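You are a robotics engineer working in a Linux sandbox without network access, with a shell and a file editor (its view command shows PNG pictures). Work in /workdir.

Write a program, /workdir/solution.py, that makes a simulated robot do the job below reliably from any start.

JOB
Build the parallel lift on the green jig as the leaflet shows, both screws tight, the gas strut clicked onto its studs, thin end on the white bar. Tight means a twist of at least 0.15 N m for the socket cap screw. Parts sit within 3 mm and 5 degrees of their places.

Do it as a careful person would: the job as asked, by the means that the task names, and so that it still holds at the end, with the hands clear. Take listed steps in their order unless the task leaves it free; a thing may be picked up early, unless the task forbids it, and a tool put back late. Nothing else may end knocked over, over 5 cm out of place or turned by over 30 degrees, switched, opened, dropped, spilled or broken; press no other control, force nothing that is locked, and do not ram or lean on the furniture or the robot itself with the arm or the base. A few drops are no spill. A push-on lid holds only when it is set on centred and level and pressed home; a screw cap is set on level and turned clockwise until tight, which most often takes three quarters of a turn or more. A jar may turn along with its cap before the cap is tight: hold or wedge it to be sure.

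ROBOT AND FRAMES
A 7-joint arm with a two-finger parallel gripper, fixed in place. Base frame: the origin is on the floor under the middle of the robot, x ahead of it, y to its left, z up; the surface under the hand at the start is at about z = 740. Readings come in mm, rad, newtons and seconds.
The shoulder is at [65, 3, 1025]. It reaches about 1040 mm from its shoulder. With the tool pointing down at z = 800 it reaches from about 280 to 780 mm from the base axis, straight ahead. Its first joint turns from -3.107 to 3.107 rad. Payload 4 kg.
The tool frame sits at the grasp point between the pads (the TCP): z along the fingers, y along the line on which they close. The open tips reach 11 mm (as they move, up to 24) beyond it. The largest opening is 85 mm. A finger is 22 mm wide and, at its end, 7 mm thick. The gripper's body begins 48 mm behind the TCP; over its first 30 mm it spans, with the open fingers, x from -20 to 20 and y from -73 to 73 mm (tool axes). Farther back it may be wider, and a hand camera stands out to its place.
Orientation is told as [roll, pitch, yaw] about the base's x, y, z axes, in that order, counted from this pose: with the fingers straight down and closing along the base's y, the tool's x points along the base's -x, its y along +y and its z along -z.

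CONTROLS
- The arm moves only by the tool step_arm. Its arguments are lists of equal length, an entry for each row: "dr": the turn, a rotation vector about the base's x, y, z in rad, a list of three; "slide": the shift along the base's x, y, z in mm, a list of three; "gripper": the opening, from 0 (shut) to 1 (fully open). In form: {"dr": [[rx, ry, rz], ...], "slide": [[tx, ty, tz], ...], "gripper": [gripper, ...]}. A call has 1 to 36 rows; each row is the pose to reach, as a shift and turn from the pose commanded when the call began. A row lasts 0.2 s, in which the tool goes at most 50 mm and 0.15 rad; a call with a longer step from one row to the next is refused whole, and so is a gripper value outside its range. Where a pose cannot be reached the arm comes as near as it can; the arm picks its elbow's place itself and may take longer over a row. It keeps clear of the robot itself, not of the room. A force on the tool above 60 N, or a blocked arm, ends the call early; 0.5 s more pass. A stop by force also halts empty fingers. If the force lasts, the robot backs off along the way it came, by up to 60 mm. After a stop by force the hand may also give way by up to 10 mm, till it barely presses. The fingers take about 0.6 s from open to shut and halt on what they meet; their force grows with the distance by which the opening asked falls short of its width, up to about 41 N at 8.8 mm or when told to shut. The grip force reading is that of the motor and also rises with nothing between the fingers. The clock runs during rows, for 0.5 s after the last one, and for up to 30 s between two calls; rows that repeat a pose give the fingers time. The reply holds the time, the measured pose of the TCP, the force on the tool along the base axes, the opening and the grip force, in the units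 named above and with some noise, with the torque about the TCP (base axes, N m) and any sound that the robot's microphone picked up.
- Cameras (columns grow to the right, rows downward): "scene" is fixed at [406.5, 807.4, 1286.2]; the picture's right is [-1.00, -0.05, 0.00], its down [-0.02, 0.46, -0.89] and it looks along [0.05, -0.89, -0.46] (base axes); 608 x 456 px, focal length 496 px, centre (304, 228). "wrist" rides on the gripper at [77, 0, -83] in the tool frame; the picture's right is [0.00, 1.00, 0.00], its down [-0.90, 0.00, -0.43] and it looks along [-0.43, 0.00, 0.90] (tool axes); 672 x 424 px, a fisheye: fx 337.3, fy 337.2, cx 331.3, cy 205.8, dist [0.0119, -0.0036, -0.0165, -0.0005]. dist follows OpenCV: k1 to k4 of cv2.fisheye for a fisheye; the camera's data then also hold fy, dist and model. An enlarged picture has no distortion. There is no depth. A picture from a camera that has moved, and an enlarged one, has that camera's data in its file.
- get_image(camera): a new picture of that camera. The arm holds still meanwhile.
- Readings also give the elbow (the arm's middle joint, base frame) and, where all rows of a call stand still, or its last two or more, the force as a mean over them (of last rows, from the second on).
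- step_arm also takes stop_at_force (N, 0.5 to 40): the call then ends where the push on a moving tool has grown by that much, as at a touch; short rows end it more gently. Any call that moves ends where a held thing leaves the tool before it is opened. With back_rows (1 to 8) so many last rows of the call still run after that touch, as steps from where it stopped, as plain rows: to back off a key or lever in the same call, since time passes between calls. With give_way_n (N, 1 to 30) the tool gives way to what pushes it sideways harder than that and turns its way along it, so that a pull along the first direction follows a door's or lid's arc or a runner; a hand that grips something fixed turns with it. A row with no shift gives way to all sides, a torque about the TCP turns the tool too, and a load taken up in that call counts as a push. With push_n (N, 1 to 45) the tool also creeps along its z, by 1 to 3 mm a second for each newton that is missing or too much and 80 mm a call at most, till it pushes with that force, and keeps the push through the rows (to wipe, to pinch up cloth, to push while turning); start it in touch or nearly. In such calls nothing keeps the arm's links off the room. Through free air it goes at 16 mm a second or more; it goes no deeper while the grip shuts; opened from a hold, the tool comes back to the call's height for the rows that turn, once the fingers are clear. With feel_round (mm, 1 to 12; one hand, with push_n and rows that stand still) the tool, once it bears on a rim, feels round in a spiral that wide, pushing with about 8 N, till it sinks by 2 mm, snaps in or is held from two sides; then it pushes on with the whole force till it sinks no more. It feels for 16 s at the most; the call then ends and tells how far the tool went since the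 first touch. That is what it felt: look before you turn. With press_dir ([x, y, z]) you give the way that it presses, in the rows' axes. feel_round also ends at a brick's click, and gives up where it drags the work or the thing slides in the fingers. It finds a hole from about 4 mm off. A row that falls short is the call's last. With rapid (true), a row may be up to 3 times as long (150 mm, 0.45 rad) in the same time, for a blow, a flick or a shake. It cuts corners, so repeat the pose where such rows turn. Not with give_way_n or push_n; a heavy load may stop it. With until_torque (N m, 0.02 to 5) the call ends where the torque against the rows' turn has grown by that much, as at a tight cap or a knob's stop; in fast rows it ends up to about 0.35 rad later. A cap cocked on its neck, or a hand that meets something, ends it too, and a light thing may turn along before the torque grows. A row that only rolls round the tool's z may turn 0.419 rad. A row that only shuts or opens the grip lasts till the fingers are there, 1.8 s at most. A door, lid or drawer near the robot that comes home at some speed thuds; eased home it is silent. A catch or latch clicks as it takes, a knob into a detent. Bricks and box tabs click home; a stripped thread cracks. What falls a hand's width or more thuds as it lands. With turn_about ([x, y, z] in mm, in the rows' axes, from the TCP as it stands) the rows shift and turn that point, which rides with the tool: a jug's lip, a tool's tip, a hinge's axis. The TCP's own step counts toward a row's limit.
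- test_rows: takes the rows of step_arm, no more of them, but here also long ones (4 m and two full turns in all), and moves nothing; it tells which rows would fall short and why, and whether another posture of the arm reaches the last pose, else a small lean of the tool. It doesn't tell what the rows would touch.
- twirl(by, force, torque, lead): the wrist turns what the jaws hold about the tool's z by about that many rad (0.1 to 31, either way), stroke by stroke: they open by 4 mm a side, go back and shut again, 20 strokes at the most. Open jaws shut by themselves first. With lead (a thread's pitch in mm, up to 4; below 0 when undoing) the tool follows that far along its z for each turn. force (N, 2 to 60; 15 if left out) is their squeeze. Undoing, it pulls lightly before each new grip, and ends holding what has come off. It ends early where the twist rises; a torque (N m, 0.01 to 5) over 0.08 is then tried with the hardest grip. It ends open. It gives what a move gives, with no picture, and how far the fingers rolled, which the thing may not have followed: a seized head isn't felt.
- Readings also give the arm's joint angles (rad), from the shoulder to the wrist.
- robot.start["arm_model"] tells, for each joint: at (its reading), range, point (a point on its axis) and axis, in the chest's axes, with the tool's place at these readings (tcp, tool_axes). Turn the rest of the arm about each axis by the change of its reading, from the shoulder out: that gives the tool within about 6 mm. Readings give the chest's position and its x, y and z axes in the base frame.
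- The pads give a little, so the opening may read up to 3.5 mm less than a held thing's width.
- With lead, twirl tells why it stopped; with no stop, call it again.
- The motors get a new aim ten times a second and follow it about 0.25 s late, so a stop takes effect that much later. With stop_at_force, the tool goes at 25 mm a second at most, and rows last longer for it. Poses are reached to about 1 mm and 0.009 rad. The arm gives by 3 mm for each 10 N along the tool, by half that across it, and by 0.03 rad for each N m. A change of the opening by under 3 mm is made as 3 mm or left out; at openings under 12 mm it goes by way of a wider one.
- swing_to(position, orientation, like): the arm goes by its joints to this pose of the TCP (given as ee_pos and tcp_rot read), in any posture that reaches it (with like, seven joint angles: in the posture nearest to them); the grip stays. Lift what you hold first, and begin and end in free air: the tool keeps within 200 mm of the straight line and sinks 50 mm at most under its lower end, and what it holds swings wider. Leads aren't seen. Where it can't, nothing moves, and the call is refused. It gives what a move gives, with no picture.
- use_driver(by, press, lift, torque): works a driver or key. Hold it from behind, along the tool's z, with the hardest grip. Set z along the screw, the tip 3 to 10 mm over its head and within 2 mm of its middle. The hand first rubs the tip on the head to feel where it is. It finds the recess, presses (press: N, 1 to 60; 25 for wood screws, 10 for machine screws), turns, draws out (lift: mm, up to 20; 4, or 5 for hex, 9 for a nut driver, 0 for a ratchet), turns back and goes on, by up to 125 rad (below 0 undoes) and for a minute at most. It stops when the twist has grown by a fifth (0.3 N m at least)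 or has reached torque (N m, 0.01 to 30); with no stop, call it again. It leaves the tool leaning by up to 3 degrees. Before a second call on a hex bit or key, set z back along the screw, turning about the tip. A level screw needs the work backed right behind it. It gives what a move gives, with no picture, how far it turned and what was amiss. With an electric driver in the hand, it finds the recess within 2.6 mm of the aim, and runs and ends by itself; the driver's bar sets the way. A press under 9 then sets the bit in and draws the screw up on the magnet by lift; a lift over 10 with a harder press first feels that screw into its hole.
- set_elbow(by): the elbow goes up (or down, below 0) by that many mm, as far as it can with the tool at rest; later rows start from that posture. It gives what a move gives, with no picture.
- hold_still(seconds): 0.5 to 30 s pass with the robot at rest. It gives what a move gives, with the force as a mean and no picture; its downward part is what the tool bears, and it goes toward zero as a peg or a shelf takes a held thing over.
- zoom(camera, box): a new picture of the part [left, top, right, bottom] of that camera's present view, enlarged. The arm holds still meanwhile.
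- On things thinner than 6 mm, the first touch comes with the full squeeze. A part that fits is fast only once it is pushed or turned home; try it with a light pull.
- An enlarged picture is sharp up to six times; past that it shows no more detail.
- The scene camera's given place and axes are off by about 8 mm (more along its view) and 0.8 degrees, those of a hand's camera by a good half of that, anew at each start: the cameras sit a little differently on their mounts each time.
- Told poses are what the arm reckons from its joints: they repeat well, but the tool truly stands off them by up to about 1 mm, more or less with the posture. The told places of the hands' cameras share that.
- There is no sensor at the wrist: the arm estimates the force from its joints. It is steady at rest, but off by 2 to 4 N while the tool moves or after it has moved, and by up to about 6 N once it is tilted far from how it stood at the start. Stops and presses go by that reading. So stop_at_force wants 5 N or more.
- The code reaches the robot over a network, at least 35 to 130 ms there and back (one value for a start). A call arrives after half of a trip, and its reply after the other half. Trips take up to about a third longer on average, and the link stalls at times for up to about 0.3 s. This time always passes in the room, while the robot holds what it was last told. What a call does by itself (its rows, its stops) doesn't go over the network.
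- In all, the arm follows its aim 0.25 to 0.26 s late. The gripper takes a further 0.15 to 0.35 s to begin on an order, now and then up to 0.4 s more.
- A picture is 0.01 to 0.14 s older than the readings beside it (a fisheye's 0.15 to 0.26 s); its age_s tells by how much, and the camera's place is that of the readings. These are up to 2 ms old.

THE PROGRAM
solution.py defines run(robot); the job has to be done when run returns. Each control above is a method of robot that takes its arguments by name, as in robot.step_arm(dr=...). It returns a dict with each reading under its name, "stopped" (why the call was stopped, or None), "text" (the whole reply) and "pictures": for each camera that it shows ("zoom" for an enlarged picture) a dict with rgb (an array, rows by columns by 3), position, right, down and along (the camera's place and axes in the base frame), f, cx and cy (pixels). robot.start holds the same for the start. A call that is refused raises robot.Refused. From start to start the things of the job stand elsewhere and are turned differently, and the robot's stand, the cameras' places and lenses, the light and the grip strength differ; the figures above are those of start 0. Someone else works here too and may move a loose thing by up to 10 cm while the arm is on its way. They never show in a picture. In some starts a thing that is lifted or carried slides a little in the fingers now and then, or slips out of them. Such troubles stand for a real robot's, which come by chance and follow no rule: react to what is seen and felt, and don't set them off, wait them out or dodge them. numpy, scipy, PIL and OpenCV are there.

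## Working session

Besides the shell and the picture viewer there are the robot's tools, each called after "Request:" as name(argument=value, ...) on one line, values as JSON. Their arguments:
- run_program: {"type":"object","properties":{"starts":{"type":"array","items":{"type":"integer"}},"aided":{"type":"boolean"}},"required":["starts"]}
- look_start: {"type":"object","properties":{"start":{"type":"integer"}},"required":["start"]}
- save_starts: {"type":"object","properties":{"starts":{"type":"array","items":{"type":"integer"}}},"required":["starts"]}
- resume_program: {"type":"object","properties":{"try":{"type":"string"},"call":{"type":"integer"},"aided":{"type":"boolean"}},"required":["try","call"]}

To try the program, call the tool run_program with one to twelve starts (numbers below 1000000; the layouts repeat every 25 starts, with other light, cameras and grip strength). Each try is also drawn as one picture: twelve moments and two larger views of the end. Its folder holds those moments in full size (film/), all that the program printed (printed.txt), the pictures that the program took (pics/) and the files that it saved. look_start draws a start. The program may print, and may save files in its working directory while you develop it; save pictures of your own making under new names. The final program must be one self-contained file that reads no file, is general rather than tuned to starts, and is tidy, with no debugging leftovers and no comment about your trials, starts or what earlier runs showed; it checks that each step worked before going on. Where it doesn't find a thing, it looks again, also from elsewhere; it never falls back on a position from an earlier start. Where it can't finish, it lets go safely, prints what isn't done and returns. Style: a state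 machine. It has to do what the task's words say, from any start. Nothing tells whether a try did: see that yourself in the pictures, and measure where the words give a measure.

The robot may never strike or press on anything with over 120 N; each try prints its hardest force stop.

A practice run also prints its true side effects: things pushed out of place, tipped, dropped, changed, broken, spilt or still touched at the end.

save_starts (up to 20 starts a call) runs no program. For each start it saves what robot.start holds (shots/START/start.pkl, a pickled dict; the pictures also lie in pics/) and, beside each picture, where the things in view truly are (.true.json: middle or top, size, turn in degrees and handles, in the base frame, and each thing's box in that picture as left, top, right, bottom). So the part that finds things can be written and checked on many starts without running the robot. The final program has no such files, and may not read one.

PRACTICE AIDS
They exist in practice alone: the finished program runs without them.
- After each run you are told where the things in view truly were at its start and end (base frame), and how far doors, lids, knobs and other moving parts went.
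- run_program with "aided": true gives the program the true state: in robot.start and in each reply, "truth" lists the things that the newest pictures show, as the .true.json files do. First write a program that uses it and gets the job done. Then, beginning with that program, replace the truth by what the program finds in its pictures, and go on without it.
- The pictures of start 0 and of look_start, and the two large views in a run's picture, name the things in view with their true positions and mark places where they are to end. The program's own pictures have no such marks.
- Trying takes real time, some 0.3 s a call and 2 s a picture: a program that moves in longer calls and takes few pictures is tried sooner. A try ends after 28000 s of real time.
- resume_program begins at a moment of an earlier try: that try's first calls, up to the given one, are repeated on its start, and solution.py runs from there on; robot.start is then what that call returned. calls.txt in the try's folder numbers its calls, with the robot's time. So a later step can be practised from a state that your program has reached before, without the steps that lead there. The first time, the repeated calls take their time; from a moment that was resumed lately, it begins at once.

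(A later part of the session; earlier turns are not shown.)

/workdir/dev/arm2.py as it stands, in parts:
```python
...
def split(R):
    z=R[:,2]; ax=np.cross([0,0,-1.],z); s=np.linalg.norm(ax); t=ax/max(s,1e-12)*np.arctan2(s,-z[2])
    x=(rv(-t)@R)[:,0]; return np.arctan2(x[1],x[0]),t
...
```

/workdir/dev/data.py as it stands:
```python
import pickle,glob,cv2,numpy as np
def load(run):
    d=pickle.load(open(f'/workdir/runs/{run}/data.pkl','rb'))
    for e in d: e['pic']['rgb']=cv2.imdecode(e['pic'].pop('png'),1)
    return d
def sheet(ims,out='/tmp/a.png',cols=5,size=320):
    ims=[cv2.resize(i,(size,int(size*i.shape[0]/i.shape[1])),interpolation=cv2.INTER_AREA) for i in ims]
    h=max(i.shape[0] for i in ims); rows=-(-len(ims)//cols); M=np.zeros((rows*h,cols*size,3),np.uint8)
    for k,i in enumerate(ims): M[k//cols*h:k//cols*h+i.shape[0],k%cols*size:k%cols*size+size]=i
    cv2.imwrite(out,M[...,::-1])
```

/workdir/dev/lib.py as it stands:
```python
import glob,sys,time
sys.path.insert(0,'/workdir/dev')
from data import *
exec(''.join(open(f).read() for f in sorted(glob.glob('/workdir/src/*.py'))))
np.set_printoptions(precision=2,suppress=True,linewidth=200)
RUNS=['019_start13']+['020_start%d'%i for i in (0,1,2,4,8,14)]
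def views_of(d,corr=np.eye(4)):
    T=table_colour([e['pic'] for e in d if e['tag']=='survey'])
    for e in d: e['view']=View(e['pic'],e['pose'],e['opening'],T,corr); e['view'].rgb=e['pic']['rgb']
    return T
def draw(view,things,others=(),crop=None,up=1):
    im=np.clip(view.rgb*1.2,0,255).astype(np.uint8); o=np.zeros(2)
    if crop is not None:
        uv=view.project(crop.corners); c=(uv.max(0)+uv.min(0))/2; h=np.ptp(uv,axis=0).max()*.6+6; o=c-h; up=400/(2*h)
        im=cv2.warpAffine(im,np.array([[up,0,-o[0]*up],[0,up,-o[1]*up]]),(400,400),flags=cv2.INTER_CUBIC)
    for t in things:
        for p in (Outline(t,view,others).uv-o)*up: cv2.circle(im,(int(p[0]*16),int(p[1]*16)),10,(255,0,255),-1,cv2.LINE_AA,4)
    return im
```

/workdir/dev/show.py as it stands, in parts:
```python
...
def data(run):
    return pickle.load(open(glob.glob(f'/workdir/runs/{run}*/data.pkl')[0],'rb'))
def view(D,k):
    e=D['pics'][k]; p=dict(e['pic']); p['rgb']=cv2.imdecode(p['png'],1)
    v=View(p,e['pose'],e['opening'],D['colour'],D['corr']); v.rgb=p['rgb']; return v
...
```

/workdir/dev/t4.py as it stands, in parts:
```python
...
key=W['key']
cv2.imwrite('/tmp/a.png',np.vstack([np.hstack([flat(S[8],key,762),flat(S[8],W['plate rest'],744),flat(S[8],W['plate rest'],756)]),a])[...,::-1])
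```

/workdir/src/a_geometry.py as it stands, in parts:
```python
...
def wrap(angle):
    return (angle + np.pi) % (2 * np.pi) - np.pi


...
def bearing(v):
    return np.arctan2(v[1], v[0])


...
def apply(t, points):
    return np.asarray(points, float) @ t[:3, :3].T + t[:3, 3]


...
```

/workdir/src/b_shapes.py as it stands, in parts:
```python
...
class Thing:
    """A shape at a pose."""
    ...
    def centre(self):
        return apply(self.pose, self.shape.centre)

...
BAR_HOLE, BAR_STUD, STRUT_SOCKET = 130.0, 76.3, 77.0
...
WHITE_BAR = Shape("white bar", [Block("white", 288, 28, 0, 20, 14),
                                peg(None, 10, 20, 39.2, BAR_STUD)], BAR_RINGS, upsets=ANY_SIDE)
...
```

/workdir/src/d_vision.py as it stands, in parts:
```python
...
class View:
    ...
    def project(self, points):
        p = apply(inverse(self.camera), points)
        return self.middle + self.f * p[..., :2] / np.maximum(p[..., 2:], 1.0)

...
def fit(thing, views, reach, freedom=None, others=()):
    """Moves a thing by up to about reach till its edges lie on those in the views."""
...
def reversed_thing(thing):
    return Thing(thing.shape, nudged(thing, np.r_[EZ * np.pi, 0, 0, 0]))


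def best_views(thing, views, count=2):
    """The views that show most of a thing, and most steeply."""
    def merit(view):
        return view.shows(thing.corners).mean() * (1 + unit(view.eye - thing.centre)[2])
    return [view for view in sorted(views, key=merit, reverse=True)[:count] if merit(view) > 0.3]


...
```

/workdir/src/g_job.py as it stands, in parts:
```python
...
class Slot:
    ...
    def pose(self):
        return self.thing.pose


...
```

```bash
cd /workdir; cat src/e_planner.py
```

```text
# ---------------------------------------------------------------------------------------
# Planning grasps and ways
# ---------------------------------------------------------------------------------------

PAD_HALF = 11.0
LEAST_GAP = 0.6
ROOMY = 7.0
SIGHT_LINES = np.array([(-np.sin(slant), 0, np.cos(slant)) for slant in (0.01, 0.2, 0.4, 0.54)])


class Grasp:
    """A tool pose in the frame of a thing.

    Its use is to "place" the thing exactly, or only to "shift" it, to "pluck" it out of a corner,
    to "tip" it over, to "drag" it, or to "nudge" it with the shut finger tips.
    """

    def __init__(self, tool, width, cost, use):
        self.tool, self.width, self.cost, self.use = tool, width, cost, use


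def pinches(rest, points, width, depths, pitches, rolls=(0,), headings=(0, np.pi), use="place"):
    """Grasps of a resting thing at points, the pads reaching down past them by a depth.

    Points and depths that come earlier in their lists are preferred.
    """
    found = []
    pitches = sorted({side * pitch for pitch in pitches for side in (1, -1)})
    for (i, point), (k, depth), pitch, roll, heading in itertools.product(
            enumerate(points), enumerate(depths), pitches, rolls, headings):
        depth = (depth - (width / 2 + 10) * abs(np.sin(roll))) / np.cos(roll)
        sine, cosine = abs(np.sin(pitch)), np.cos(pitch)
        aside = max(0, PAD_HALF - depth / (sine + cosine)) * min(1, abs(pitch) / 0.7)
        bite = (depth - (PAD_HALF - aside) * sine) / cosine
        if bite > 2:
            axes = tool_axes(heading, pitch, roll)
            on_pad = np.array([-np.sign(pitch) * aside, 0, tip_reach(width) - bite])
            tool = inverse(rest) @ pose(apply(rest, point) - axes @ on_pad, axes)
            cost = (0.2 * i + 0.5 * k + 1.2 * abs(pitch) + 3 * abs(roll) + 0.3 * (pitch < 0)
                    + {"shift": 1, "pluck": 5}.get(use, 0))
            found.append(Grasp(tool, width, cost, use))
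    return sorted(found, key=lambda grasp: grasp.cost)


def upset_grasps(shape, rest):
    """Grasps from which an upset thing can be tipped over."""
    if shape.round_about_z:
        width = 2 * shape.blocks[0].half[0]
        return pinches(rest, [EZ * 7], width, [5, 9], (0.3, 0.5, 0.65, 0.8),
                       headings=(np.pi / 2, -np.pi / 2), use="tip")
    middle, width = (8.5, 17) if shape is STRUT else (10, 28 if rest[2, 2] < -0.9 else 20)
    return pinches(rest, [(x, 0, middle) for x in np.array([0, 14, -14]) - 20 * (shape is STRUT)],
                   width, [7.4, 4.5], (0, 0.3, 0.6), (0, 0.15, -0.15, 0.3, -0.3), use="tip")


def laying_pose(thing):
    """The pose in which to let a thing go on the table; from it an upset one falls over."""
    shape = thing.shape
    if not thing.upset:
        return thing.rest
    angle = shape.upsets[thing.posture - shape.fair_rests]
    return shape.rolled(angle - np.sign(angle) * (1.3 if shape.round_about_z else 0.92))


@functools.lru_cache(maxsize=None)
def grasps_of(shape, posture):
    if posture >= shape.fair_rests:
        return upset_grasps(shape, shape.rests[posture])
    flat, side = np.eye(4), shape.rests[posture]

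    def end_to_end(length, depths):
        return pinches(side, [(0, y, length / 2) for y in (0, 5, -5, 8.5, -8.5)], length, depths,
                       (0, 0.2, 0.4, 0.6), headings=(np.pi / 2, -np.pi / 2), use="shift")

    def skew(height, width, depth):
        return pinches(side, [(0, y, height) for y in (0, 6, -6)], width, [depth], (0, 0.3),
                       headings=[k * np.pi / 6 for k in range(12) if k % 3], use="pluck")

    if shape is DOWEL and posture == 0:
        return pinches(flat, [EZ * 38], 10, [12], (0, 0.2, 0.4, 0.6), headings=[0])
    if shape is DOWEL:
        return (pinches(side, [EZ * 33, EZ * 25], 10, [4.2], (0, 0.3, 0.7, 0.85))
                + pinches(side, [EZ * 25, EZ * 12, EZ * 42], 10, [4.2, 2.8], (0, 0.3), (0, 0.2, -0.2),
                          use="shift")
                + end_to_end(50, [4.2, 2.5]))
    if shape is BUSH and posture == 0:
        return pinches(flat, [EZ * 22.5], 22.8, [5.5, 9], (0, 0.2, 0.4, 0.6, 0.8), headings=[0])
    if shape is BUSH:
        return (pinches(side, [EZ * 22.5], 22.8, [9.5], (0, 0.3, 0.6, 0.75, 0.9))
                + pinches(side, [EZ * 22.5], 22.8, [7, 4], (0, 0.3), (0, 0.2, -0.2), use="shift")
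                + end_to_end(25, [8, 3]) + skew(15, 29, 7))
    if shape is SCREW:
        return (pinches(side, [EZ * 25], 13, [6.0], (0, 0.25, 0.5, 0.75, 0.84, 0.95), (0, 0.15, -0.15))
                + pinches(side, [EZ * 25], 13, [4.5, 3], (0, 0.25, 0.5), use="shift")
                + pinches(side, [EZ * 7], 7.8, [3.8, 2.5], [0], use="shift")
                + end_to_end(28, [4.8, 3]) + skew(23, 20, 4.5))
    if shape is PLATE:
        points = [(x, 0, 4) for x in (0, 12, -12, 30, -30, 44, -44)]
        return (pinches(flat, points, 42, [6.5, 3.2], (0, 0.15, 0.3, 0.45, 0.6, 0.75, 0.9, 1.05))
                + pinches(flat, points[:3], 42, [9.5, 13], (0, 0.3, 0.6), (0.14, -0.14, 0.28, -0.28),
                          use="shift"))
    if shape is STRUT:
        return (pinches(flat, [(x, 0, 8.5) for x in (-20, -8, -34, 2, -48)], 17, [7.4],
                        (0, 0.2, 0.4, 0.6, 0.8, 1.0), (0, 0.22, -0.22))
                + pinches(flat, [(x, 0, 8.5) for x in (-20, -8, -34)], 17, [4.5], (0, 0.3), use="shift")
                + pinches(flat, [(x, 0, 8) for x in (-STRUT_SOCKET, STRUT_SOCKET)], 17.6, [6.5],
                          (0.5, 0.75, 1.0, 1.15), headings=np.arange(16) * np.pi / 8, use="drag"))
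    return (pinches(flat, [(x, 0, 12) for x in (0, 12, -12, 26, -26)], 28, [9, 3.2],
                    (0, 0.2, 0.4, 0.6, 0.8))
            + pinches(flat, [(x, 0, 10) for x in (110, -110, 55, -55)], 28, [8.5], (0, 0.3, 0.6, 0.9),
                      (0, 0.15, -0.15), use="drag"))


def touches(thing):
    """Ways to lay an edge of the shut finger tips on top of a thing."""
    found = []
    for block, share in itertools.product(thing.shape.blocks, (0, 0.7, -0.7)):
        longest = np.eye(3)[block.half.argmax()] * block.half
        plumb = apply(thing.pose @ block.frame, share * longest) + np.outer(np.arange(0, 40, 0.3), EZ)
        top = plumb[thing.distance(plumb) < 0.3][-1]
        for k, pitch in itertools.product(range(12), (0.08, 0.4, 0.75)):
            axes = tool_axes(k * np.pi / 6, pitch)
            tool = pose(top - axes @ [4 - PAD_HALF, 0, tip_reach(0)], axes)
            found.append(Grasp(inverse(thing.pose) @ tool, 0, 2 * pitch + abs(share)
                               + (thing.corners[:, 2].max() - top[2]) / 6, "nudge"))
    return sorted(found, key=lambda grasp: grasp.cost)


def likenesses(shape, at):
    """The poses in which a shape looks just as it does at this one."""
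    if shape.round_about_z and abs(at[2, 2]) > 0.85:
        return [at @ flat_pose(0, 0, 0, k * np.pi / 8) for k in range(16)]
    if shape is DOWEL:
        return [at, at @ pose(EZ * 50, rot(EX * np.pi))]
    return [at, at @ flat_pose(0, 0, 0, np.pi)] if shape.spin < np.pi else [at]


def as_gripped(grasp, lay):
    """A thing's pose in the tool's frame once the jaws have centred it and squared it up."""
    pads, error = EZ * (tip_reach(grasp.width) - 5), lay @ grasp.tool
    return (pose(apply(error, pads) * [1, 0, 1], rot(EY * rotvec(error[:3, :3])[1]))
            @ pose(-pads) @ inverse(grasp.tool))


class Stance:
    """How the hand stands at one end of a move: the thing's pose, and the opening there."""

    def __init__(self, cost=np.inf, at=None, opening=None):
        self.cost, self.at, self.opening = cost, at, opening


class Move:
    """A way to take a thing from one stance to another; final if that is its place."""

    def __init__(self, thing, grasp, source, target, final):
        self.thing, self.grasp, self.final = thing, grasp, final
        self.source, self.target = source, target
        self.cost = grasp.cost + source.cost + target.cost


def cheapest(options):
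    options = [option for option in options if option and np.isfinite(option.cost)]
    return min(options, key=lambda option: option.cost, default=None)


class Planner:
    """Chooses grasps and ways that the arm reaches and that keep clear of the known things."""

    def __init__(self, hand):
        self.hand = hand
        self.things, self.vain_grasps = [], []
        self.floor = TABLE_HEIGHT
        self.table = None

    def others(self, thing):
        return [other for other in self.things if other is not thing]

    def gap(self, balls, things, most=ROOMY):
        for thing in things:
            most = thing.gap(*balls, most)
        return most

    def stance(self, shape, at, grasp, things):
        """The cost of holding a thing at a pose and of opening the fingers there."""
        tool = at @ grasp.tool
        strain = self.hand.strain(tool) + min(self.hand.strain(raised(tool, 45)), 1e9) / 2
        if strain > 50 or tool[2, 2] > -0.35:
            return Stance()
        strain += 1.5 * np.arccos(min(1, -(SIGHT_LINES @ tool[2, :3]).min()))
        strain += 3 * sum(is_near(tool, vain, 12, 0.25) for vain in self.vain_grasps)
        shut = self.gap(self.hand.balls(tool, grasp.width), things)
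        best = Stance()
        for play in (7, 4.5, 2.5) if shut >= LEAST_GAP else ():
            opening = grasp.width + 2 * play
            centres, radii = balls = self.hand.balls(tool, opening)
            gap = min(shut, self.gap(balls, things))
            if (gap >= LEAST_GAP and (centres[:, 2] - radii).min() > self.floor + 0.2
                    and self.gap(balls, [Thing(shape, at)]) > (1.5 if grasp.use in ("place", "drag") else -3)):
                cost = strain + 2.5 * (1 - gap / ROOMY) ** 2 + 0.15 * (7 - play)
                best = cheapest([best, Stance(cost, at, opening)])
                if gap > 4.5:
                    break
        return best

    def best_stance(self, shape, poses, grasp, things):
        best = Stance()
        strains = [self.hand.strain(at @ grasp.tool) for at in poses]
        for k in np.argsort(strains):
            if strains[k] < best.cost:
                best = cheapest([best, self.stance(shape, poses[k], grasp, things)]) or best
        return best

    def sources(self, thing, things, drags=False):
        """Each grasp by which a thing can be taken where it lies, with its stance."""
        poses = likenesses(thing.shape, thing.pose)
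        for grasp in grasps_of(thing.shape, thing.posture):
            if (grasp.use == "drag") == drags:
                stance = self.best_stance(thing.shape, poses, grasp, things)
                if np.isfinite(stance.cost):
                    yield grasp, stance

    def best_sources(self, thing, things, count, drags=False):
        return sorted(self.sources(thing, things, drags), key=lambda p: p[0].cost + p[1].cost)[:count]

    def direct(self, thing, slot, things, targets):
        """The best move of a thing straight to its place; targets remembers the stances there."""
        best = None
        for grasp in grasps_of(thing.shape, thing.posture):
            if grasp.use != "place" or best and grasp.cost > best.cost:
                continue
            if grasp not in targets:
                targets[grasp] = Stance()
                for k, short in enumerate(slot.release_heights):
                    stance = self.best_stance(
                        thing.shape, likenesses(thing.shape, raised(slot.pose, short)), grasp, things)
                    stance.cost += 0.5 * k
                    targets[grasp] = cheapest([targets[grasp], stance]) or stance
            if grasp.cost + targets[grasp].cost < (best.cost if best else np.inf):
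                source = self.best_stance(thing.shape, likenesses(thing.shape, thing.pose), grasp, things)
                best = cheapest([best, Move(thing, grasp, source, targets[grasp], True)])
        if best and thing.askew:
            best.cost += 12
        return best

    def free_poses(self, thing, things):
        """Poses in which a thing could lie on the bare table, within easy reach."""
        laying, spots = laying_pose(thing), []
        for radius, azimuth in itertools.product(range(380, 741, 40), np.arange(-1.1, 1.11, 0.07)):
            spot = self.hand.round_shoulder(radius, azimuth, self.floor + 8)
            edge = cv2.pointPolygonTest(self.table, (spot[0], spot[1]), True)
            room = min(edge, self.gap((spot[None], np.zeros(1)), things, thing.shape.radius + 55))
            if room > min(thing.shape.radius, 60) + 15:
                spots.append((np.linalg.norm(spot - thing.centre) / 8 - room, tuple(spot)))
        chosen = []
        for _, spot in sorted(spots):
            if len(chosen) < 7 and all(np.linalg.norm(np.subtract(spot, c)) > 70 for c in chosen):
                chosen.append(spot)
        for spot, k in itertools.product(chosen, range(min(12, len(thing.shape.yaws(laying))))):
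            at = flat_pose(0, 0, self.floor, k * np.pi / 6) @ laying
            laid = Thing(thing.shape, shifted(at, (spot - apply(at, thing.shape.centre)) * [1, 1, 0]))
            if self.gap((laid.shell, np.zeros(len(laid.shell))), things, 15) >= 15:
                yield laid

    def staging(self, thing, slot, things, targets, grasps=None):
        """A move that lays a thing down elsewhere, so that it can go to its place from there."""
        grasps = grasps or self.best_sources(thing, things, 60 if thing.upset else 12)
        onward, slot = [], None if thing.upset else slot
        for laid in self.free_poses(thing, things) if grasps else ():
            move = self.direct(laid, slot, things, targets) if slot else None
            if move or not slot:
                onward.append(((move.cost if move else 0)
                               + np.linalg.norm(laid.centre - thing.centre) / 400, laid.pose))
        best = None
        for cost, at in sorted(onward, key=lambda option: option[0])[:30]:
            for (grasp, source), drop in itertools.product(grasps, (0, 3, 6.5, 10)):
                if not best or cost + drop + grasp.cost + source.cost < best.cost:
                    target = self.best_stance(
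                        thing.shape, likenesses(thing.shape, raised(at, drop)), grasp, things)
                    target.cost += cost + drop
                    best = cheapest([best, Move(thing, grasp, source, target, False)])
        return best

    def dragging(self, thing, things):
        """A move that draws a thing nearer along the table, and turns it towards the arm."""
        moves = []
        grasps = self.best_sources(thing, things, 3, drags=True)
        azimuth = self.hand.azimuth(thing.centre)
        for (grasp, source), pull, aside, turn in itertools.product(
                grasps, (60, 110, 160), (-0.6, 0, 0.6), (-0.5, 0, 0.5)):
            held_at = apply(source.at @ grasp.tool, EZ * 20)
            at = (pose(held_at - pull * level(azimuth + aside)) @ flat_pose(0, 0, 0, turn)
                  @ pose(-held_at) @ source.at)
            target = self.stance(thing.shape, at, grasp, things)
            if np.isfinite(target.cost) and self.is_free(
                    self.hand.way(source.at @ grasp.tool, at @ grasp.tool, 15), target.opening,
                    Thing(thing.shape, inverse(grasp.tool)), things, 4):
                centre = apply(at, thing.shape.centre)
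                target.cost += (self.hand.polar(pose(centre))[0] / 30
                                + 3 * abs(np.sin(bearing(at[:3, 0]) - self.hand.azimuth(centre))))
                moves.append(Move(thing, grasp, source, target, False))
        return cheapest(moves)

    def nudging(self, thing, things):
        """A move that draws a thing, with the finger tips on its top, to where it can be taken."""
        def room(at):
            shell = Thing(thing.shape, at).shell
            return self.gap((shell, np.zeros(len(shell))), things, 0)

        ends = []
        for k, length in itertools.product(range(12), (14, 30)):
            way = [shifted(thing.pose, level(k * np.pi / 6) * length * s) for s in (0, 0.5, 1)]
            moved = Thing(thing.shape, way[-1])
            if (min(map(room, way)) > room(thing.pose) - 1
                    and cv2.pointPolygonTest(self.table, tuple(moved.centre[:2]), True) > 25):
                ends.append((min([grasp.cost + stance.cost for grasp, stance
                                  in self.sources(moved, things)], default=30) - length / 15, way))
        grasps = [grasp for grasp in touches(thing)
                  if self.hand.strain(thing.pose @ grasp.tool) < 2.5
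                  and self.is_free([thing.pose @ grasp.tool], 0, None, things, LEAST_GAP)]
        for (cost, way), grasp in itertools.product(sorted(ends, key=lambda end: end[0]), grasps):
            if self.is_free([at @ grasp.tool for at in way], 0, None, things, LEAST_GAP):
                return Move(thing, grasp, Stance(0.0, way[0], 0), Stance(cost, way[-1], 0), False)
        return None

    def next_move(self, parts, slot):
        """The best move towards filling a slot with one of the parts."""
        targets = {part: {} for part in parts}
        move = cheapest(self.direct(part, slot, self.others(part), targets[part]) for part in parts)
        if move and move.cost < 6:
            return move
        staged = cheapest(self.staging(part, slot, self.others(part), targets[part]) for part in parts)
        if staged:
            staged.cost += 1
        return (cheapest([move, staged])
                or cheapest(self.dragging(part, self.others(part)) for part in parts)
                or cheapest(self.nudging(part, self.others(part)) for part in parts))

    def rescue(self, part, coming, slot, slots):
        """A move that takes a part away, if a coming thing would leave no good grasp of it."""
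        if coming.distance(part.shell).min() > 90:
            return None
        now = self.others(part)
        if any(grasp.cost + stance.cost < 5 for grasp, stance in self.sources(part, now + [coming])):
            return None
        grasps = self.best_sources(part, now, 12)
        later = [s.thing for s in slots[:slots.index(slot)] if not s.filled]
        return self.staging(part, None, now + later, {}, grasps) if grasps else None

    def is_free(self, poses, opening, load, things, margin):
        """Whether the arm reaches the poses, with the hand and its load clear of the things.

        A way may begin in postures that would not be chosen, if the arm is in one already.
        """
        def out_of_reach(tool):
            return np.isinf(self.hand.strain(tool))

        later = itertools.dropwhile(out_of_reach, poses) if out_of_reach(self.hand.pose) else poses
        if any(map(out_of_reach, later)):
            return False
        for tool in poses:
            centres, radii = self.hand.balls(tool, opening)
            if load:
                shell = apply(tool, load.shell)
                centres, radii = np.vstack([centres, shell]), np.r_[radii, np.zeros(len(shell))]
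            if self.gap((centres, radii), things, margin) < margin:
                return False
        return True

    def lowest(self, tool, opening, load):
        centres, radii = self.hand.balls(tool, opening)
        return min((centres[:, 2] - radii).min(), apply(tool, load.shell)[:, 2].min() if load else np.inf)

    def stations(self, end, opening, load):
        """Poses by way of which the tool gets to the end: up, across and down."""
        hand = self.hand
        if self.lowest(hand.pose, opening, load) > self.floor + 70 < self.lowest(end, opening, load):
            if self.is_free(hand.way(hand.pose, end, 25), opening, load, self.things, 12):
                return [end]
        for height, pull in sorted(itertools.product((76, 100, 130, 170, 220, 290), (0, 40, 100, 180, 280)),
                                   key=sum):
            ends = []
            for tool in (hand.pose, end):
                rise = max(0, self.floor + height - self.lowest(tool, opening, load))
                clear = max(0, min(rise, self.floor + 68 - self.lowest(tool, opening, load)))
                inward = min(pull, max(0, hand.polar(tool)[0] - 430))
                ends.append((raised(tool, clear if inward else rise),
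                             shifted(tool, EZ * rise - inward * level(hand.azimuth(tool[:3, 3])))))
            high = [*ends[0], *ends[1][::-1]]
            across = [step for a, b in zip(high, high[1:]) for step in hand.way(a, b, 25)]
            if self.is_free(across[1:-1], opening, load, self.things, 6):
                return [t for t, after in zip(high, high[1:] + [end]) if not np.allclose(t, after)] + [end]
        return None

    def vantages(self, points, axes, distance, opening, load, lens, wanted):
        """Poses from which the camera sees the points, near the given axes and line of sight."""
        target = points.mean(axis=0)
        outward = np.cross(level(self.hand.azimuth(target)), EZ)
        options = []
        for lean, scale, slant, side in itertools.product(
                (0, 0.15, -0.15, 0.3, -0.3, 0.5, 0.75), (1, 0.85, 1.25), (0.08, 0.2, 0.32, 0.44, 0.54),
                (0, 0.2, -0.2, 0.4, -0.4)):
            leaning = rot(outward * lean) @ axes
            sight = leaning @ unit(np.array([-np.tan(slant), np.tan(side), 1]))
            tool = pose(target - scale * distance * sight - leaning @ CAMERA_MOUNT[:3, 3], leaning)
            cost = (3 * np.arccos(min(1, sight @ wanted)) + 4 * abs(lean) + abs(scale - 1)
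                    + self.hand.strain(tool) / 2)
            options.append((cost, tool))
        for cost, tool in sorted(options, key=lambda option: option[0]):
            if np.isinf(cost):
                return
            pixels = fisheye_pixels(tool @ CAMERA_MOUNT, lens, points)
            if pixels.min() < 22 or pixels[:, 0].max() > 640 or pixels[:, 1].max() > 255:
                continue
            rays = np.linspace(points, apply(tool, CAMERA_MOUNT[:3, 3]), 40)[5:].reshape(-1, 3)
            hiding = [t for t in self.things if t.shape in (KEY, LEAFLET)]
            hiding += [Thing(load.shape, tool @ load.pose)] if load else []
            if (self.gap((rays, np.zeros(len(rays))), hiding) > 3
                    and self.lowest(tool, opening, load) > self.floor + 30
                    and self.is_free([tool], opening, load, self.things, 9)):
                yield tool

    def poke(self, point, radius, opening):
        """The pose in which the finger tips lie on a level disc round a point."""
        options = []
        for k, pitch in itertools.product(range(-5, 6), (0, 0.1, 0.2, 0.3)):
            heading = self.hand.azimuth(point) + k * np.pi / 8
            axes = rot(np.cross(level(self.hand.azimuth(point)), EZ) * pitch) @ tool_axes(heading)
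            tool = pose(point + EZ * radius * np.tan(pitch) - axes[:, 2] * tip_reach(opening), axes)
            cost = self.hand.strain(tool) + self.hand.strain(raised(tool, 40)) / 2 + 4 * pitch + 0.1 * abs(k)
            if np.isfinite(cost):
                gap = self.gap(self.hand.balls(raised(tool, 4), opening), self.things, 3.5)
                options.append(Stance(cost + 3.5 - gap, tool))
        best = cheapest(options)
        if not best:
            raise Trouble("the finger tips cannot reach a place that has to be pressed")
        return best.at
```

```bash
cd /workdir; cat dev/t20.py dev/t23.py dev/show.py dev/hook.py build.py; ls runs; ls runs/037_start38
```

```text
"""t20.py RUN... : take_stock on the first survey of each run, against truth"""
from show import *
class R:
    Refused=KeyError
    def __init__(s,n): s.start=pickle.load(open(f'/workdir/shots/{n}/start.pkl','rb'))
WORD={'dowel':'dowel','bush':'flanged bush','screw':'cap screw','plate':'lift side plate','strut':'strut','plain bar':'plain','white bar':'studded'}
import lib
_ff=find_fallen
def ff(shape,*a):
    print('   fallen search',shape.name); return _ff(shape,*a)
lib.find_fallen=ff
for f in sorted(sum((glob.glob('/workdir/runs/%s*/data.pkl'%a) for a in sys.argv[1:]),[])):
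    D=pickle.load(open(f,'rb'))
    j=Job(R(4)); s=D['snaps'][min(D['snaps'])]; j.jig=Thing(JIG,s['jig']); j.eye.correction,j.eye.table_colour=s['corr'],s['colour']; j.planner.floor=s['floor']; j.slots=slots_on(j.jig)
    P=[e for e in D['pics'][:10] if e['call']<=D['pics'][0]['call']+19]
    j.shots=[(dict(e['pic'],rgb=cv2.imdecode(e['pic']['png'],1)),e['pose'],e['opening']) for e in P]
    j.take_stock(STOCK); T=[t for e in P for t in e['truth']]; out=[]
    for n,w in WORD.items():
        L=j.loose(SH[n]); err=[min(np.linalg.norm(t.centre-x['centre']) for x in T if w in x['name']) for t in L]
        out.append('%s %d e%.0f sh%.2f'%(n[:5],len(L),max(err,default=-1),min([t.sharpness for t in L],default=0)))
    print(f.split('/')[-2],' | '.join(out),flush=True)
"""world(RUN, call): Job restored from the snapshot at a choose state"""
from show import *
class R:
    Refused=KeyError
    def __init__(s,n): s.start=pickle.load(open(f'/workdir/shots/{n}/start.pkl','rb'))
_D={}
def job(run,call=None):
    D=_D[run]=_D.get(run) or data(run); call=call or max(D['snaps']); s=D['snaps'][call]
    j=Job(R(4)); j.hand.shoulder=np.array(s['start']['chest position'])+np.r_[s['start']['arm_model']['point'][0][:2],0]
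    j.jig = Thing(JIG, s['jig']); j.eye.correction, j.eye.table_colour = s['corr'], s['colour']
    j.planner.table, j.planner.floor = s['table'], s['floor']; j.slots = slots_on(j.jig)
    for slot, d in zip(j.slots, s['slots']):
        d = dict(d); slot.thing.pose = d.pop('at'); vars(slot).update(d)
    j.planner.things = j.built + [Thing(SH[n], p) for n, p in s['loose']]
    j.slot=next((x for x in j.slots if not x.done),None)
    return j,D
def sh(t): return '%s %s tilt %.0f post %d sc %.2f sh %.2f'%(t.shape.name,t.centre,np.degrees(angle_from_up(t.pose[:3,2])),t.posture,t.score,t.sharpness)
def mv(m): return m and (m.grasp.use,m.grasp.width,'final' if m.final else 'stage','%.1f+%.1f+%.1f'%(m.grasp.cost,m.source.cost,m.target.cost),apply(m.target.at,m.thing.shape.centre))
"""show.py RUN pic pic ...: pictures with the last fit that used each drawn in"""
from lib import *
SH={s.name: s for s in (JIG, DOWEL, BUSH, SCREW, PLAIN_BAR, WHITE_BAR, PLATE, STRUT, DOWEL_BOARD, PLATE_REST, KEY_BOARD, KEY, LEAFLET)}
def data(run):
    return pickle.load(open(glob.glob(f'/workdir/runs/{run}*/data.pkl')[0],'rb'))
def view(D,k):
    e=D['pics'][k]; p=dict(e['pic']); p['rgb']=cv2.imdecode(p['png'],1)
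    v=View(p,e['pose'],e['opening'],D['colour'],D['corr']); v.rgb=p['rgb']; return v
if __name__=='__main__':
    D=data(sys.argv[1]); ims=[]
    for k in map(int,sys.argv[2:]):
        v=view(D,k); F={f[0]:f for f in D['fits'] if k in f[3] and f[0] in SH}
        ims.append(draw(v,[Thing(SH[f[0]],f[2]) for f in F.values()]))
    sheet(ims,cols=min(len(ims),3),size=440)


# ======================= development only =======================
import pickle, time, base64
np.set_printoptions(precision=2, suppress=True, linewidth=200)
LOGF, MEDDLE = [], []
def log(*a):
    LOGF.append(' '.join(str(x) for x in a))
class Proxy:
    def __init__(s, r):
        s.r, s.n, s.start, s.Refused, s.truth, s.pics = r, 0, r.start, r.Refused, {}, []
    def __getattr__(s, name):
        def call(**kw):
            s.n += 1
            for f in MEDDLE: f(s, name, kw)
            o = getattr(s.r, name)(**kw)
            if name == 'zoom':
                s.truth = o.get('truth') or []
                log('   #%d zoom pic%d' % (s.n, len(s.pics)))
            else:
                extra = {k: v for k, v in kw.items() if k not in ('dr', 'slide', 'gripper', 'like', 'position', 'orientation')}
                log('   #%d %s n%d %s pos %s F %s w %.1f j2 %.2f %s %s' % (s.n, name, len(kw.get('slide', [])), extra or '', np.array(o['ee_pos']), np.array(o['wrist_force']), o['width'], o['joint angles'][2], o.get('stopped') or '', o.get('heard') or ''))
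                if 'feel_round' in kw or name == 'twirl' or o['stopped']: log('      TEXT', o['text'].replace('\n', ' | ').split('chest axes')[-1][50:])
            if JOB and JOB[0].load and o.get('truth') and 'ee_pos' in o:
                T = pose(o['ee_pos'], Rotation.from_euler('xyz', o['tcp_rot']).as_matrix() @ TOOL_DOWN); c = apply(T @ JOB[0].load.pose, JOB[0].load.shape.centre)
                word = {'plain bar': 'plain', 'white bar': 'studded', 'plate': 'lift side plate'}.get(JOB[0].load.shape.name, JOB[0].load.shape.name)
                for t in sorted([t for t in o['truth'] if word in t['name'] and 'board' not in t['name']], key=lambda t: np.linalg.norm(t['centre'] - c))[:1]:
                    log('      HELD', t['name'], 'at', t['centre'], 'in tool', (t['centre'] - c) @ T[:3, :3], 'yaw', t['yaw'], 'tilt', t['tilt'], 'belief tilt %.0f' % np.degrees(np.arccos(np.clip((T @ JOB[0].load.pose)[2, 2], -1, 1))))
            return o
        return call
SHAPES = {s.name: s for s in (JIG, DOWEL, BUSH, SCREW, PLAIN_BAR, WHITE_BAR, PLATE, STRUT, DOWEL_BOARD, PLATE_REST, KEY_BOARD, KEY, LEAFLET)}
def snapshot(j):
    return dict(jig=j.jig.pose, corr=j.eye.correction, colour=j.eye.table_colour, table=j.planner.table, floor=j.planner.floor,
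                loose=[(t.shape.name, t.pose) for t in j.planner.things if t not in j.built], surveys=j.surveys,
                slots=[{k: v for k, v in vars(s).items() if isinstance(v, (bool, int, float, np.floating, np.ndarray)) and k not in ('entry', 'catch', 'push')} | dict(at=s.pose) for s in j.slots], asked=j.hand.asked_opening,
                start={k: j.robot.start[k] for k in ('arm_model', 'chest position')}, lens={k: j.eye.lens[k] for k in ('f', 'cx', 'cy')})
def restore(j, s):
    j.jig = Thing(JIG, s['jig']); j.eye.correction, j.eye.table_colour = s['corr'], s['colour']
    j.planner.table, j.planner.floor, j.surveys = s['table'], s['floor'], s['surveys']
    j.slots = slots_on(j.jig); j.hand.asked_opening = s['asked']
    for slot, d in zip(j.slots, s['slots']):
        d = dict(d); slot.thing.pose = d.pop('at'); vars(slot).update(d)
    j.planner.things = j.built + [Thing(SHAPES[n], p) for n, p in s['loose']]
def short(t):
    return '%s %s yaw %.1f sc %.2f sh %.2f wk %.2f share %.2f' % (t.shape.name, t.centre, np.degrees(bearing(t.pose[:3, 0] if t.upright else t.pose[:3, 2])), t.score, t.sharpness, np.linalg.norm(t.slope), t.share)
_fit, QUIET = fit, [0]
def fit(thing, views, reach, freedom=None, others=()):
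    r = _fit(thing, views, reach, freedom, others)
    if not QUIET[0]:
        log('      fit r%.1f f%s' % (reach, '-' if freedom is None else len(freedom)), short(r), 'moved', r.centre - thing.centre, 'turn %.1f' % np.degrees(angle_between(r.pose, thing.pose)), 'pics', [v.number for v in views])
        FITS.append((thing.shape.name, thing.pose, r.pose, [v.number for v in views], [(o.shape.name, o.pose) for o in others]))
    return r
FITS = []
def hush(f):
    def g(*a, **k):
        QUIET[0] += 1
        try: return f(*a, **k)
        finally: QUIET[0] -= 1
    return g
find, sight_jig, find_fallen = hush(find), hush(sight_jig), hush(find_fallen)
_slide = hush(slide_in_hand)
def slide_in_hand(t, v):
    r = _slide(t, v); log('      SLIDE', r); return r
_shoot, _develop = Eye.shoot, Eye.develop
def shoot(s, box):
    o = _shoot(s, box); o[0]['number'] = len(s.robot.pics)
    s.robot.pics.append(dict(pic={k: v for k, v in o[0].items() if k != 'rgb'} | dict(png=cv2.imencode('.png', o[0]['rgb'])[1]), pose=o[1], opening=o[2], truth=s.robot.truth, call=s.robot.n, load=JOB[0].load and (JOB[0].load.shape.name, o[1] @ JOB[0].load.pose)))
    return o
def develop(s, shot):
    v = _develop(s, shot); v.number = shot[0]['number']; return v
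Eye.shoot, Eye.develop = shoot, develop
SNAPS, JOB = {}, []
def traced(name):
    f = getattr(Job, name)
    @functools.wraps(f)
    def g(j):
        t0 = time.process_time()
        log('==', name, j.slot.name if j.slot else '', 'after call', j.robot.n)
        if name == 'choose': SNAPS[j.robot.n] = snapshot(j)
        if STOP and name == 'choose' and any(s.name == STOP and s.done for s in j.slots): return None
        if STOP == name: return None
        try: return f(j)
        except Exception as e:
            log('!!', name, repr(e)); raise
        finally:
            if name in ('choose', 'inspect') and j.move:
                m = j.move; T = m.source.at @ m.grasp.tool; U = m.target.at @ m.grasp.tool
                log('   move', m.thing.shape.name, m.thing.centre, 'final' if m.final else 'stage', 'cost %.1f+%.1f+%.1f' % (m.grasp.cost, m.source.cost, m.target.cost), 'open', m.source.opening, m.target.opening, 'from', j.hand.polar(T), 'to', j.hand.polar(U))
            if name == 'measure_jig': log('   cal', j.eye.correction[:3, 3], rotvec(j.eye.correction[:3, :3]) * 1000, short(j.jig))
            if name == 'find_parts':
                for t in j.planner.things: log('      ', short(t))
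            if time.process_time() - t0 > 4: log('   cpu %.0f s' % (time.process_time() - t0))
    setattr(Job, name, g)
_push = Job.push_down
def push_down(j, *a, **k):
    r = _push(j, *a, **k); log('   PUSHED proud %.2f' % r); return r
Job.push_down = push_down
for _n in STATES: traced(_n)
def run(robot):
    p = Proxy(robot)
    if RESUME:
        s = pickle.loads(base64.b64decode(RESUME)); p.n = s['call']
        p.start = {**s['start'], **robot.start, 'pictures': {'wrist': dict(s['lens'], rgb=np.zeros((424, 672, 3)))}}
        p.start.update(s['start'])
        if 'ee_pos' not in p.start: p.start.update({k: v for k, v in p.hold_still(seconds=0.5).items() if k != 'pictures'})
    j = Job(p); JOB.append(j)
    if RESUME:
        restore(j, s); j.wake = j.choose
    try: j.run()
    except Exception:
        import traceback; log(traceback.format_exc()); print(traceback.format_exc()[-700:])
    finally:
        open('log.txt', 'w').write('\n'.join(LOGF) + '\n')
        pickle.dump(dict(pics=p.pics, fits=FITS, snaps=SNAPS, corr=j.eye.correction, colour=j.eye.table_colour), open('data.pkl', 'wb'))
"""build.py final | dev [stop=NAME] [resume=RUN:CALL] [extra=FILE]"""
import sys,glob,re,pickle,base64
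src=''.join(open(f).read() for f in sorted(glob.glob('/workdir/src/*.py')))
if sys.argv[1]=='dev':
    o=dict(a.split('=') for a in sys.argv[2:]); res=None
    if 'resume' in o:
        r,c=o['resume'].split(':'); s=pickle.load(open(glob.glob(f'/workdir/runs/{r}*/data.pkl')[0],'rb'))['snaps'][int(c)]; s['call']=int(c)
        res=base64.b64encode(pickle.dumps(s)).decode()
    states=re.findall(r'\n    def (\w+)\(self\):',src[src.index('# ----- states'):])
    src+='\nSTOP, RESUME, STATES = %r, %r, %r\n'%(o.get('stop'),res,states)+open('/workdir/dev/hook.py').read()
    if 'extra' in o: src+=open(o['extra']).read()
open('/workdir/solution.py','w').write(src)
compile(src,'solution.py','exec')
002_start0
003_start0
004_start0
005_start0
006_start0
007_start0
008_start0
009_start0
010_start0
011_start0
012_start0
013_start0
014_start0
015_start0
016_start0
017_start0
017_start8
018_start0
018_start1
018_start13
018_start14
018_start17
018_start2
018_start4
018_start7
018_start8
019_start13
020_start0
020_start1
020_start14
020_start17
020_start2
020_start4
020_start8
021_start17
022_start0
023_start0
024_start0
025_start0
026_start0
027_start0
028_start1
028_start2
028_start3
028_start4
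028_start5
028_start8
029_start10
029_start11
029_start12
029_start13
029_start14
029_start15
029_start16
029_start17
029_start18
029_start6
029_start7
029_start9
030_start10
030_start11
030_start12
030_start6
030_start7
030_start9
031_start5
032_start5
033_start13
033_start14
033_start15
033_start16
033_start17
033_start18
034_start1
034_start10
034_start14
034_start19
034_start5
034_start9
035_start26
035_start28
035_start31
035_start33
035_start37
035_start41
036_start26
036_start28
036_start31
036_start33
036_start37
036_start41
037_start25
037_start34
037_start35
037_start38
037_start39
037_start44
calls.txt
data.pkl
film
film.png
log.txt
pics
printed.txt
solution.py
```

```bash
cd /workdir/dev; cat lib.py; cat > t27.py <<'EOF'
"""t27.py RUN... : white bar's direction in the first survey: margins of the right against the reversed fit"""
from show import *
for f in sorted(sum((glob.glob('/workdir/runs/%s*/data.pkl'%a) for a in sys.argv[1:]),[])):
    D=pickle.load(open(f,'rb'))
    if not D['snaps']: continue
    s=D['snaps'][min(D['snaps'])]
    ks=[k for k,e in enumerate(D['pics'][:10]) if e['call']<=D['pics'][0]['call']+19]
    V=[view(D,k) for k in ks]
    T=[t for k in ks for t in D['pics'][k]['truth'] if 'studded' in t['name']]
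    B=[Thing(WHITE_BAR,p) for n,p in s['loose'] if n=='white bar']
    if not T or not B: print(f,'-'); continue
    b=B[0]; vs=best_views(b,V,3)
    r=[fit(t,vs,3) for t in (b,reversed_thing(b))]
    print(f.split('/')[-2],'truth %.0f belief %.0f'%(T[0]['yaw'],np.degrees(bearing(b.pose[:3,0]))),b.centre.round(),' '.join('sh %.3f sc %.3f'%(t.sharpness,t.score) for t in r),flush=True)
EOF
python t27.py 028 030 033 034 035 037
```

```text
import glob,sys,time
sys.path.insert(0,'/workdir/dev')
from data import *
exec(''.join(open(f).read() for f in sorted(glob.glob('/workdir/src/*.py'))))
np.set_printoptions(precision=2,suppress=True,linewidth=200)
RUNS=['019_start13']+['020_start%d'%i for i in (0,1,2,4,8,14)]
def views_of(d,corr=np.eye(4)):
    T=table_colour([e['pic'] for e in d if e['tag']=='survey'])
    for e in d: e['view']=View(e['pic'],e['pose'],e['opening'],T,corr); e['view'].rgb=e['pic']['rgb']
    return T
def draw(view,things,others=(),crop=None,up=1):
    im=np.clip(view.rgb*1.2,0,255).astype(np.uint8); o=np.zeros(2)
    if crop is not None:
        uv=view.project(crop.corners); c=(uv.max(0)+uv.min(0))/2; h=np.ptp(uv,axis=0).max()*.6+6; o=c-h; up=400/(2*h)
        im=cv2.warpAffine(im,np.array([[up,0,-o[0]*up],[0,up,-o[1]*up]]),(400,400),flags=cv2.INTER_CUBIC)
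    for t in things:
        for p in (Outline(t,view,others).uv-o)*up: cv2.circle(im,(int(p[0]*16),int(p[1]*16)),10,(255,0,255),-1,cv2.LINE_AA,4)
    return im
028_start1 truth 85 belief 85 [666. 247. 759.] sh 0.589 sc 0.964 sh 0.396 sc 0.964
028_start2 truth -177 belief 3 [519.  39. 760.] sh 0.566 sc 0.958 sh 0.560 sc 0.958
028_start3 truth -104 belief 76 [725. 302. 759.] sh 0.439 sc 0.943 sh 0.508 sc 0.943
028_start4 truth -140 belief -140 [713. 287. 759.] sh 0.617 sc 0.942 sh 0.529 sc 0.942
028_start5 truth -97 belief -97 [579. 237. 759.] sh 0.513 sc 0.969 sh 0.475 sc 0.969
028_start8 truth -84 belief -84 [702. 274. 759.] sh 0.520 sc 0.944 sh 0.459 sc 0.946
030_start10 truth -111 belief 69 [638. 312. 759.] sh 0.499 sc 0.954 sh 0.487 sc 0.954
030_start11 truth -64 belief 116 [734.  67. 759.] sh 0.585 sc 0.943 sh 0.578 sc 0.943
030_start12 truth -100 belief -100 [745. 185. 759.] sh 0.506 sc 0.935 sh 0.486 sc 0.935
030_start6 truth 49 belief 49 [744. 242. 759.] sh 0.495 sc 0.904 sh 0.455 sc 0.903
030_start7 truth -123 belief -123 [715. 149. 759.] sh 0.534 sc 0.946 sh 0.438 sc 0.945
030_start9 truth -87 belief -87 [664. 390. 759.] sh 0.568 sc 0.959 sh 0.436 sc 0.959
033_start13 truth -90 belief 90 [476. 426. 759.] sh 0.535 sc 0.969 sh 0.516 sc 0.969
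033_start14 truth -85 belief -85 [683. 348. 760.] sh 0.578 sc 0.955 sh 0.432 sc 0.955
033_start15 truth 67 belief -113 [652. 418. 759.] sh 0.549 sc 0.926 sh 0.531 sc 0.926
033_start16 truth -92 belief -92 [624. 182. 759.] sh 0.475 sc 0.962 sh 0.649 sc 0.962
033_start17 truth 123 belief 123 [620. 332. 760.] sh 0.429 sc 0.931 sh 0.363 sc 0.931
033_start18 truth 88 belief 88 [688. 212. 759.] sh 0.563 sc 0.956 sh 0.533 sc 0.956
034_start1 truth 85 belief 85 [666. 247. 759.] sh 0.588 sc 0.964 sh 0.395 sc 0.964
034_start10 truth -111 belief 69 [638. 312. 758.] sh 0.476 sc 0.948 sh 0.473 sc 0.948
034_start14 truth -85 belief -85 [683. 348. 760.] sh 0.566 sc 0.956 sh 0.432 sc 0.956
034_start19 truth 3 belief 3 [618. 205. 759.] sh 0.558 sc 0.953 sh 0.474 sc 0.952
034_start5 truth -97 belief -97 [578. 237. 759.] sh 0.505 sc 0.969 sh 0.459 sc 0.969
034_start9 truth -87 belief -87 [664. 390. 759.] sh 0.564 sc 0.959 sh 0.433 sc 0.959
035_start26 truth 85 belief 85 [665. 247. 759.] sh 0.589 sc 0.948 sh 0.402 sc 0.948
035_start28 truth -104 belief -104 [724. 303. 759.] sh 0.469 sc 0.951 sh 0.452 sc 0.951
035_start31 truth 49 belief 49 [744. 242. 760.] sh 0.503 sc 0.931 sh 0.495 sc 0.930
035_start33 truth -84 belief -84 [701. 275. 759.] sh 0.525 sc 0.953 sh 0.504 sc 0.953
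035_start37 truth -100 belief -100 [745. 185. 760.] sh 0.516 sc 0.942 sh 0.514 sc 0.942
035_start41 truth -92 belief 88 [625. 183. 760.] sh 0.482 sc 0.965 sh 0.479 sc 0.965
037_start25 truth 54 belief 54 [696. 156. 759.] sh 0.501 sc 0.942 sh 0.423 sc 0.943
037_start34 truth -87 belief -87 [664. 390. 760.] sh 0.538 sc 0.959 sh 0.413 sc 0.959
037_start35 truth -111 belief 69 [638. 313. 760.] sh 0.509 sc 0.952 sh 0.504 sc 0.951
037_start38 truth -90 belief 90 [475. 426. 759.] sh 0.542 sc 0.970 sh 0.526 sc 0.970
037_start39 truth -85 belief -85 [681. 348. 759.] sh 0.608 sc 0.955 sh 0.460 sc 0.955
037_start44 truth 3 belief 3 [619. 204. 759.] sh 0.529 sc 0.963 sh 0.522 sc 0.963
```

```bash
cd /workdir/dev; cat > t28.py <<'EOF'
"""t28.py RUN... : last truth of white bar and strut against the slots"""
from show import *
for f in sorted(sum((glob.glob('/workdir/runs/%s*/data.pkl'%a) for a in sys.argv[1:]),[])):
    D=pickle.load(open(f,'rb'))
    if not D['snaps']: continue
    s=D['snaps'][max(D['snaps'])]; out=[]
    for w,k in (('studded',5),('strut',14)):
        T=[t for e in D['pics'] for t in e['truth'] if w in t['name']]
        sl=s['slots'][k]
        out.append('%s done %s slot yaw %.0f truth yaw %.0f z %.0f'%(w,sl['done'],np.degrees(bearing(sl['at'][:3,0])),T[-1]['yaw'],T[-1]['centre'][2]))
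    print(f.split('/')[-2],' | '.join(out),flush=True)
EOF
python t28.py 028 030 033 034 035 036 037
```

```text
028_start1 studded done True slot yaw -107 truth yaw -107 z 780 | strut done True slot yaw -90 truth yaw -90 z 823
028_start2 studded done True slot yaw -107 truth yaw -107 z 780 | strut done True slot yaw -90 truth yaw -90 z 823
028_start3 studded done True slot yaw -107 truth yaw 73 z 780 | strut done True slot yaw -90 truth yaw -90 z 824
028_start4 studded done True slot yaw -107 truth yaw -107 z 780 | strut done True slot yaw -90 truth yaw -90 z 823
028_start5 studded done True slot yaw -107 truth yaw -107 z 780 | strut done False slot yaw -90 truth yaw 74 z 749
028_start8 studded done True slot yaw -107 truth yaw -107 z 780 | strut done True slot yaw -90 truth yaw -91 z 822
030_start10 studded done False slot yaw -107 truth yaw 73 z 780 | strut done False slot yaw -90 truth yaw -102 z 749
030_start11 studded done True slot yaw -107 truth yaw 73 z 780 | strut done True slot yaw -90 truth yaw -90 z 822
030_start12 studded done True slot yaw -107 truth yaw -107 z 780 | strut done True slot yaw -90 truth yaw -90 z 824
030_start6 studded done True slot yaw -107 truth yaw -107 z 780 | strut done True slot yaw -90 truth yaw -90 z 824
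030_start7 studded done True slot yaw -107 truth yaw -107 z 780 | strut done True slot yaw -90 truth yaw -90 z 823
030_start9 studded done False slot yaw -107 truth yaw -87 z 760 | strut done False slot yaw -90 truth yaw 86 z 749
033_start13 studded done False slot yaw -107 truth yaw -90 z 760 | strut done False slot yaw -90 truth yaw -106 z 749
033_start14 studded done True slot yaw -107 truth yaw -107 z 780 | strut done False slot yaw -90 truth yaw 32 z 749
033_start15 studded done True slot yaw -107 truth yaw 73 z 780 | strut done True slot yaw -90 truth yaw -90 z 825
033_start16 studded done True slot yaw -107 truth yaw -107 z 780 | strut done True slot yaw -90 truth yaw -90 z 823
033_start17 studded done True slot yaw -107 truth yaw -107 z 780 | strut done True slot yaw -90 truth yaw -90 z 824
033_start18 studded done True slot yaw -107 truth yaw -107 z 780 | strut done True slot yaw -90 truth yaw -90 z 823
034_start1 studded done True slot yaw -107 truth yaw -107 z 780 | strut done False slot yaw -90 truth yaw -63 z 749
034_start10 studded done False slot yaw -107 truth yaw -111 z 760 | strut done False slot yaw -90 truth yaw -102 z 749
034_start14 studded done False slot yaw -107 truth yaw -105 z 773 | strut done False slot yaw -90 truth yaw 32 z 749
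034_start19 studded done False slot yaw -107 truth yaw -101 z 770 | strut done False slot yaw -90 truth yaw -63 z 749
034_start5 studded done True slot yaw -107 truth yaw 73 z 780 | strut done False slot yaw -90 truth yaw 74 z 749
034_start9 studded done True slot yaw -107 truth yaw -107 z 780 | strut done False slot yaw -90 truth yaw 86 z 749
035_start26 studded done True slot yaw -107 truth yaw -107 z 780 | strut done False slot yaw -90 truth yaw -63 z 749
035_start28 studded done True slot yaw -107 truth yaw -107 z 780 | strut done False slot yaw -90 truth yaw -100 z 749
035_start31 studded done True slot yaw -107 truth yaw -107 z 780 | strut done False slot yaw -90 truth yaw 94 z 749
035_start33 studded done True slot yaw -107 truth yaw -107 z 780 | strut done False slot yaw -90 truth yaw -12 z 749
035_start37 studded done True slot yaw -107 truth yaw -107 z 780 | strut done False slot yaw -90 truth yaw -98 z 749
035_start41 studded done True slot yaw -107 truth yaw 73 z 780 | strut done False slot yaw -90 truth yaw 70 z 749
036_start26 studded done True slot yaw -107 truth yaw -107 z 780 | strut done False slot yaw -90 truth yaw -63 z 749
036_start28 studded done True slot yaw -107 truth yaw -107 z 780 | strut done False slot yaw -90 truth yaw -97 z 749
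036_start31 studded done True slot yaw -107 truth yaw -107 z 780 | strut done False slot yaw -90 truth yaw 94 z 749
036_start33 studded done True slot yaw -107 truth yaw -107 z 780 | strut done True slot yaw -90 truth yaw -90 z 825
036_start37 studded done True slot yaw -107 truth yaw 73 z 780 | strut done False slot yaw -90 truth yaw -90 z 813
036_start41 studded done True slot yaw -107 truth yaw -107 z 780 | strut done True slot yaw -90 truth yaw -90 z 825
037_start25 studded done True slot yaw -107 truth yaw -107 z 780 | strut done True slot yaw -90 truth yaw -90 z 823
037_start34 studded done True slot yaw -107 truth yaw -107 z 780 | strut done True slot yaw -90 truth yaw -90 z 822
037_start35 studded done True slot yaw -107 truth yaw -107 z 780 | strut done True slot yaw -90 truth yaw -90 z 823
037_start38 studded done True slot yaw -107 truth yaw 73 z 780 | strut done True slot yaw -90 truth yaw -91 z 824
037_start39 studded done True slot yaw -107 truth yaw -107 z 780 | strut done True slot yaw -90 truth yaw -90 z 821
037_start44 studded done True slot yaw -107 truth yaw -107 z 780 | strut done True slot yaw -90 truth yaw -90 z 824
```

```bash
cd /workdir/dev
cat > t29.py <<'EOF'
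from show import *
def patch(b,v,side,k=6):
    x,y=np.meshgrid(np.arange(-25,25,1/k),np.arange(-20,20,1/k))
    P=apply(b.pose,np.stack([x+side*BAR_STUD,y,0*x+20],-1))
    return cv2.remap(v.rgb,*np.float32(v.project(P)).transpose(2,0,1),cv2.INTER_LINEAR)
rows=[]
for run in '028_start2 028_start3 030_start11 033_start15 033_start16 037_start38'.split():
    D=data(run); s=D['snaps'][min(D['snaps'])]
    ks=[k for k,e in enumerate(D['pics'][:10]) if e['call']<=D['pics'][0]['call']+19]
    V=[view(D,k) for k in ks]
    T=[t for k in ks for t in D['pics'][k]['truth'] if 'studded' in t['name']]
    b=[Thing(WHITE_BAR,p) for n,p in s['loose'] if n=='white bar'][0]
    if abs(wrap(np.radians(T[0]['yaw'])-bearing(b.pose[:3,0])))>1: b=reversed_thing(b)
    vs=best_views(b,V,3); vs=(vs*3)[:3]
    rows.append(np.hstack([patch(b,v,side,4) for v in vs for side in (1,-1)]))
cv2.imwrite('/tmp/a.png',np.vstack(rows)[...,::-1]); print(V[0].rgb.shape)
EOF
python t29.py
```

```text
(672, 672, 3)
```

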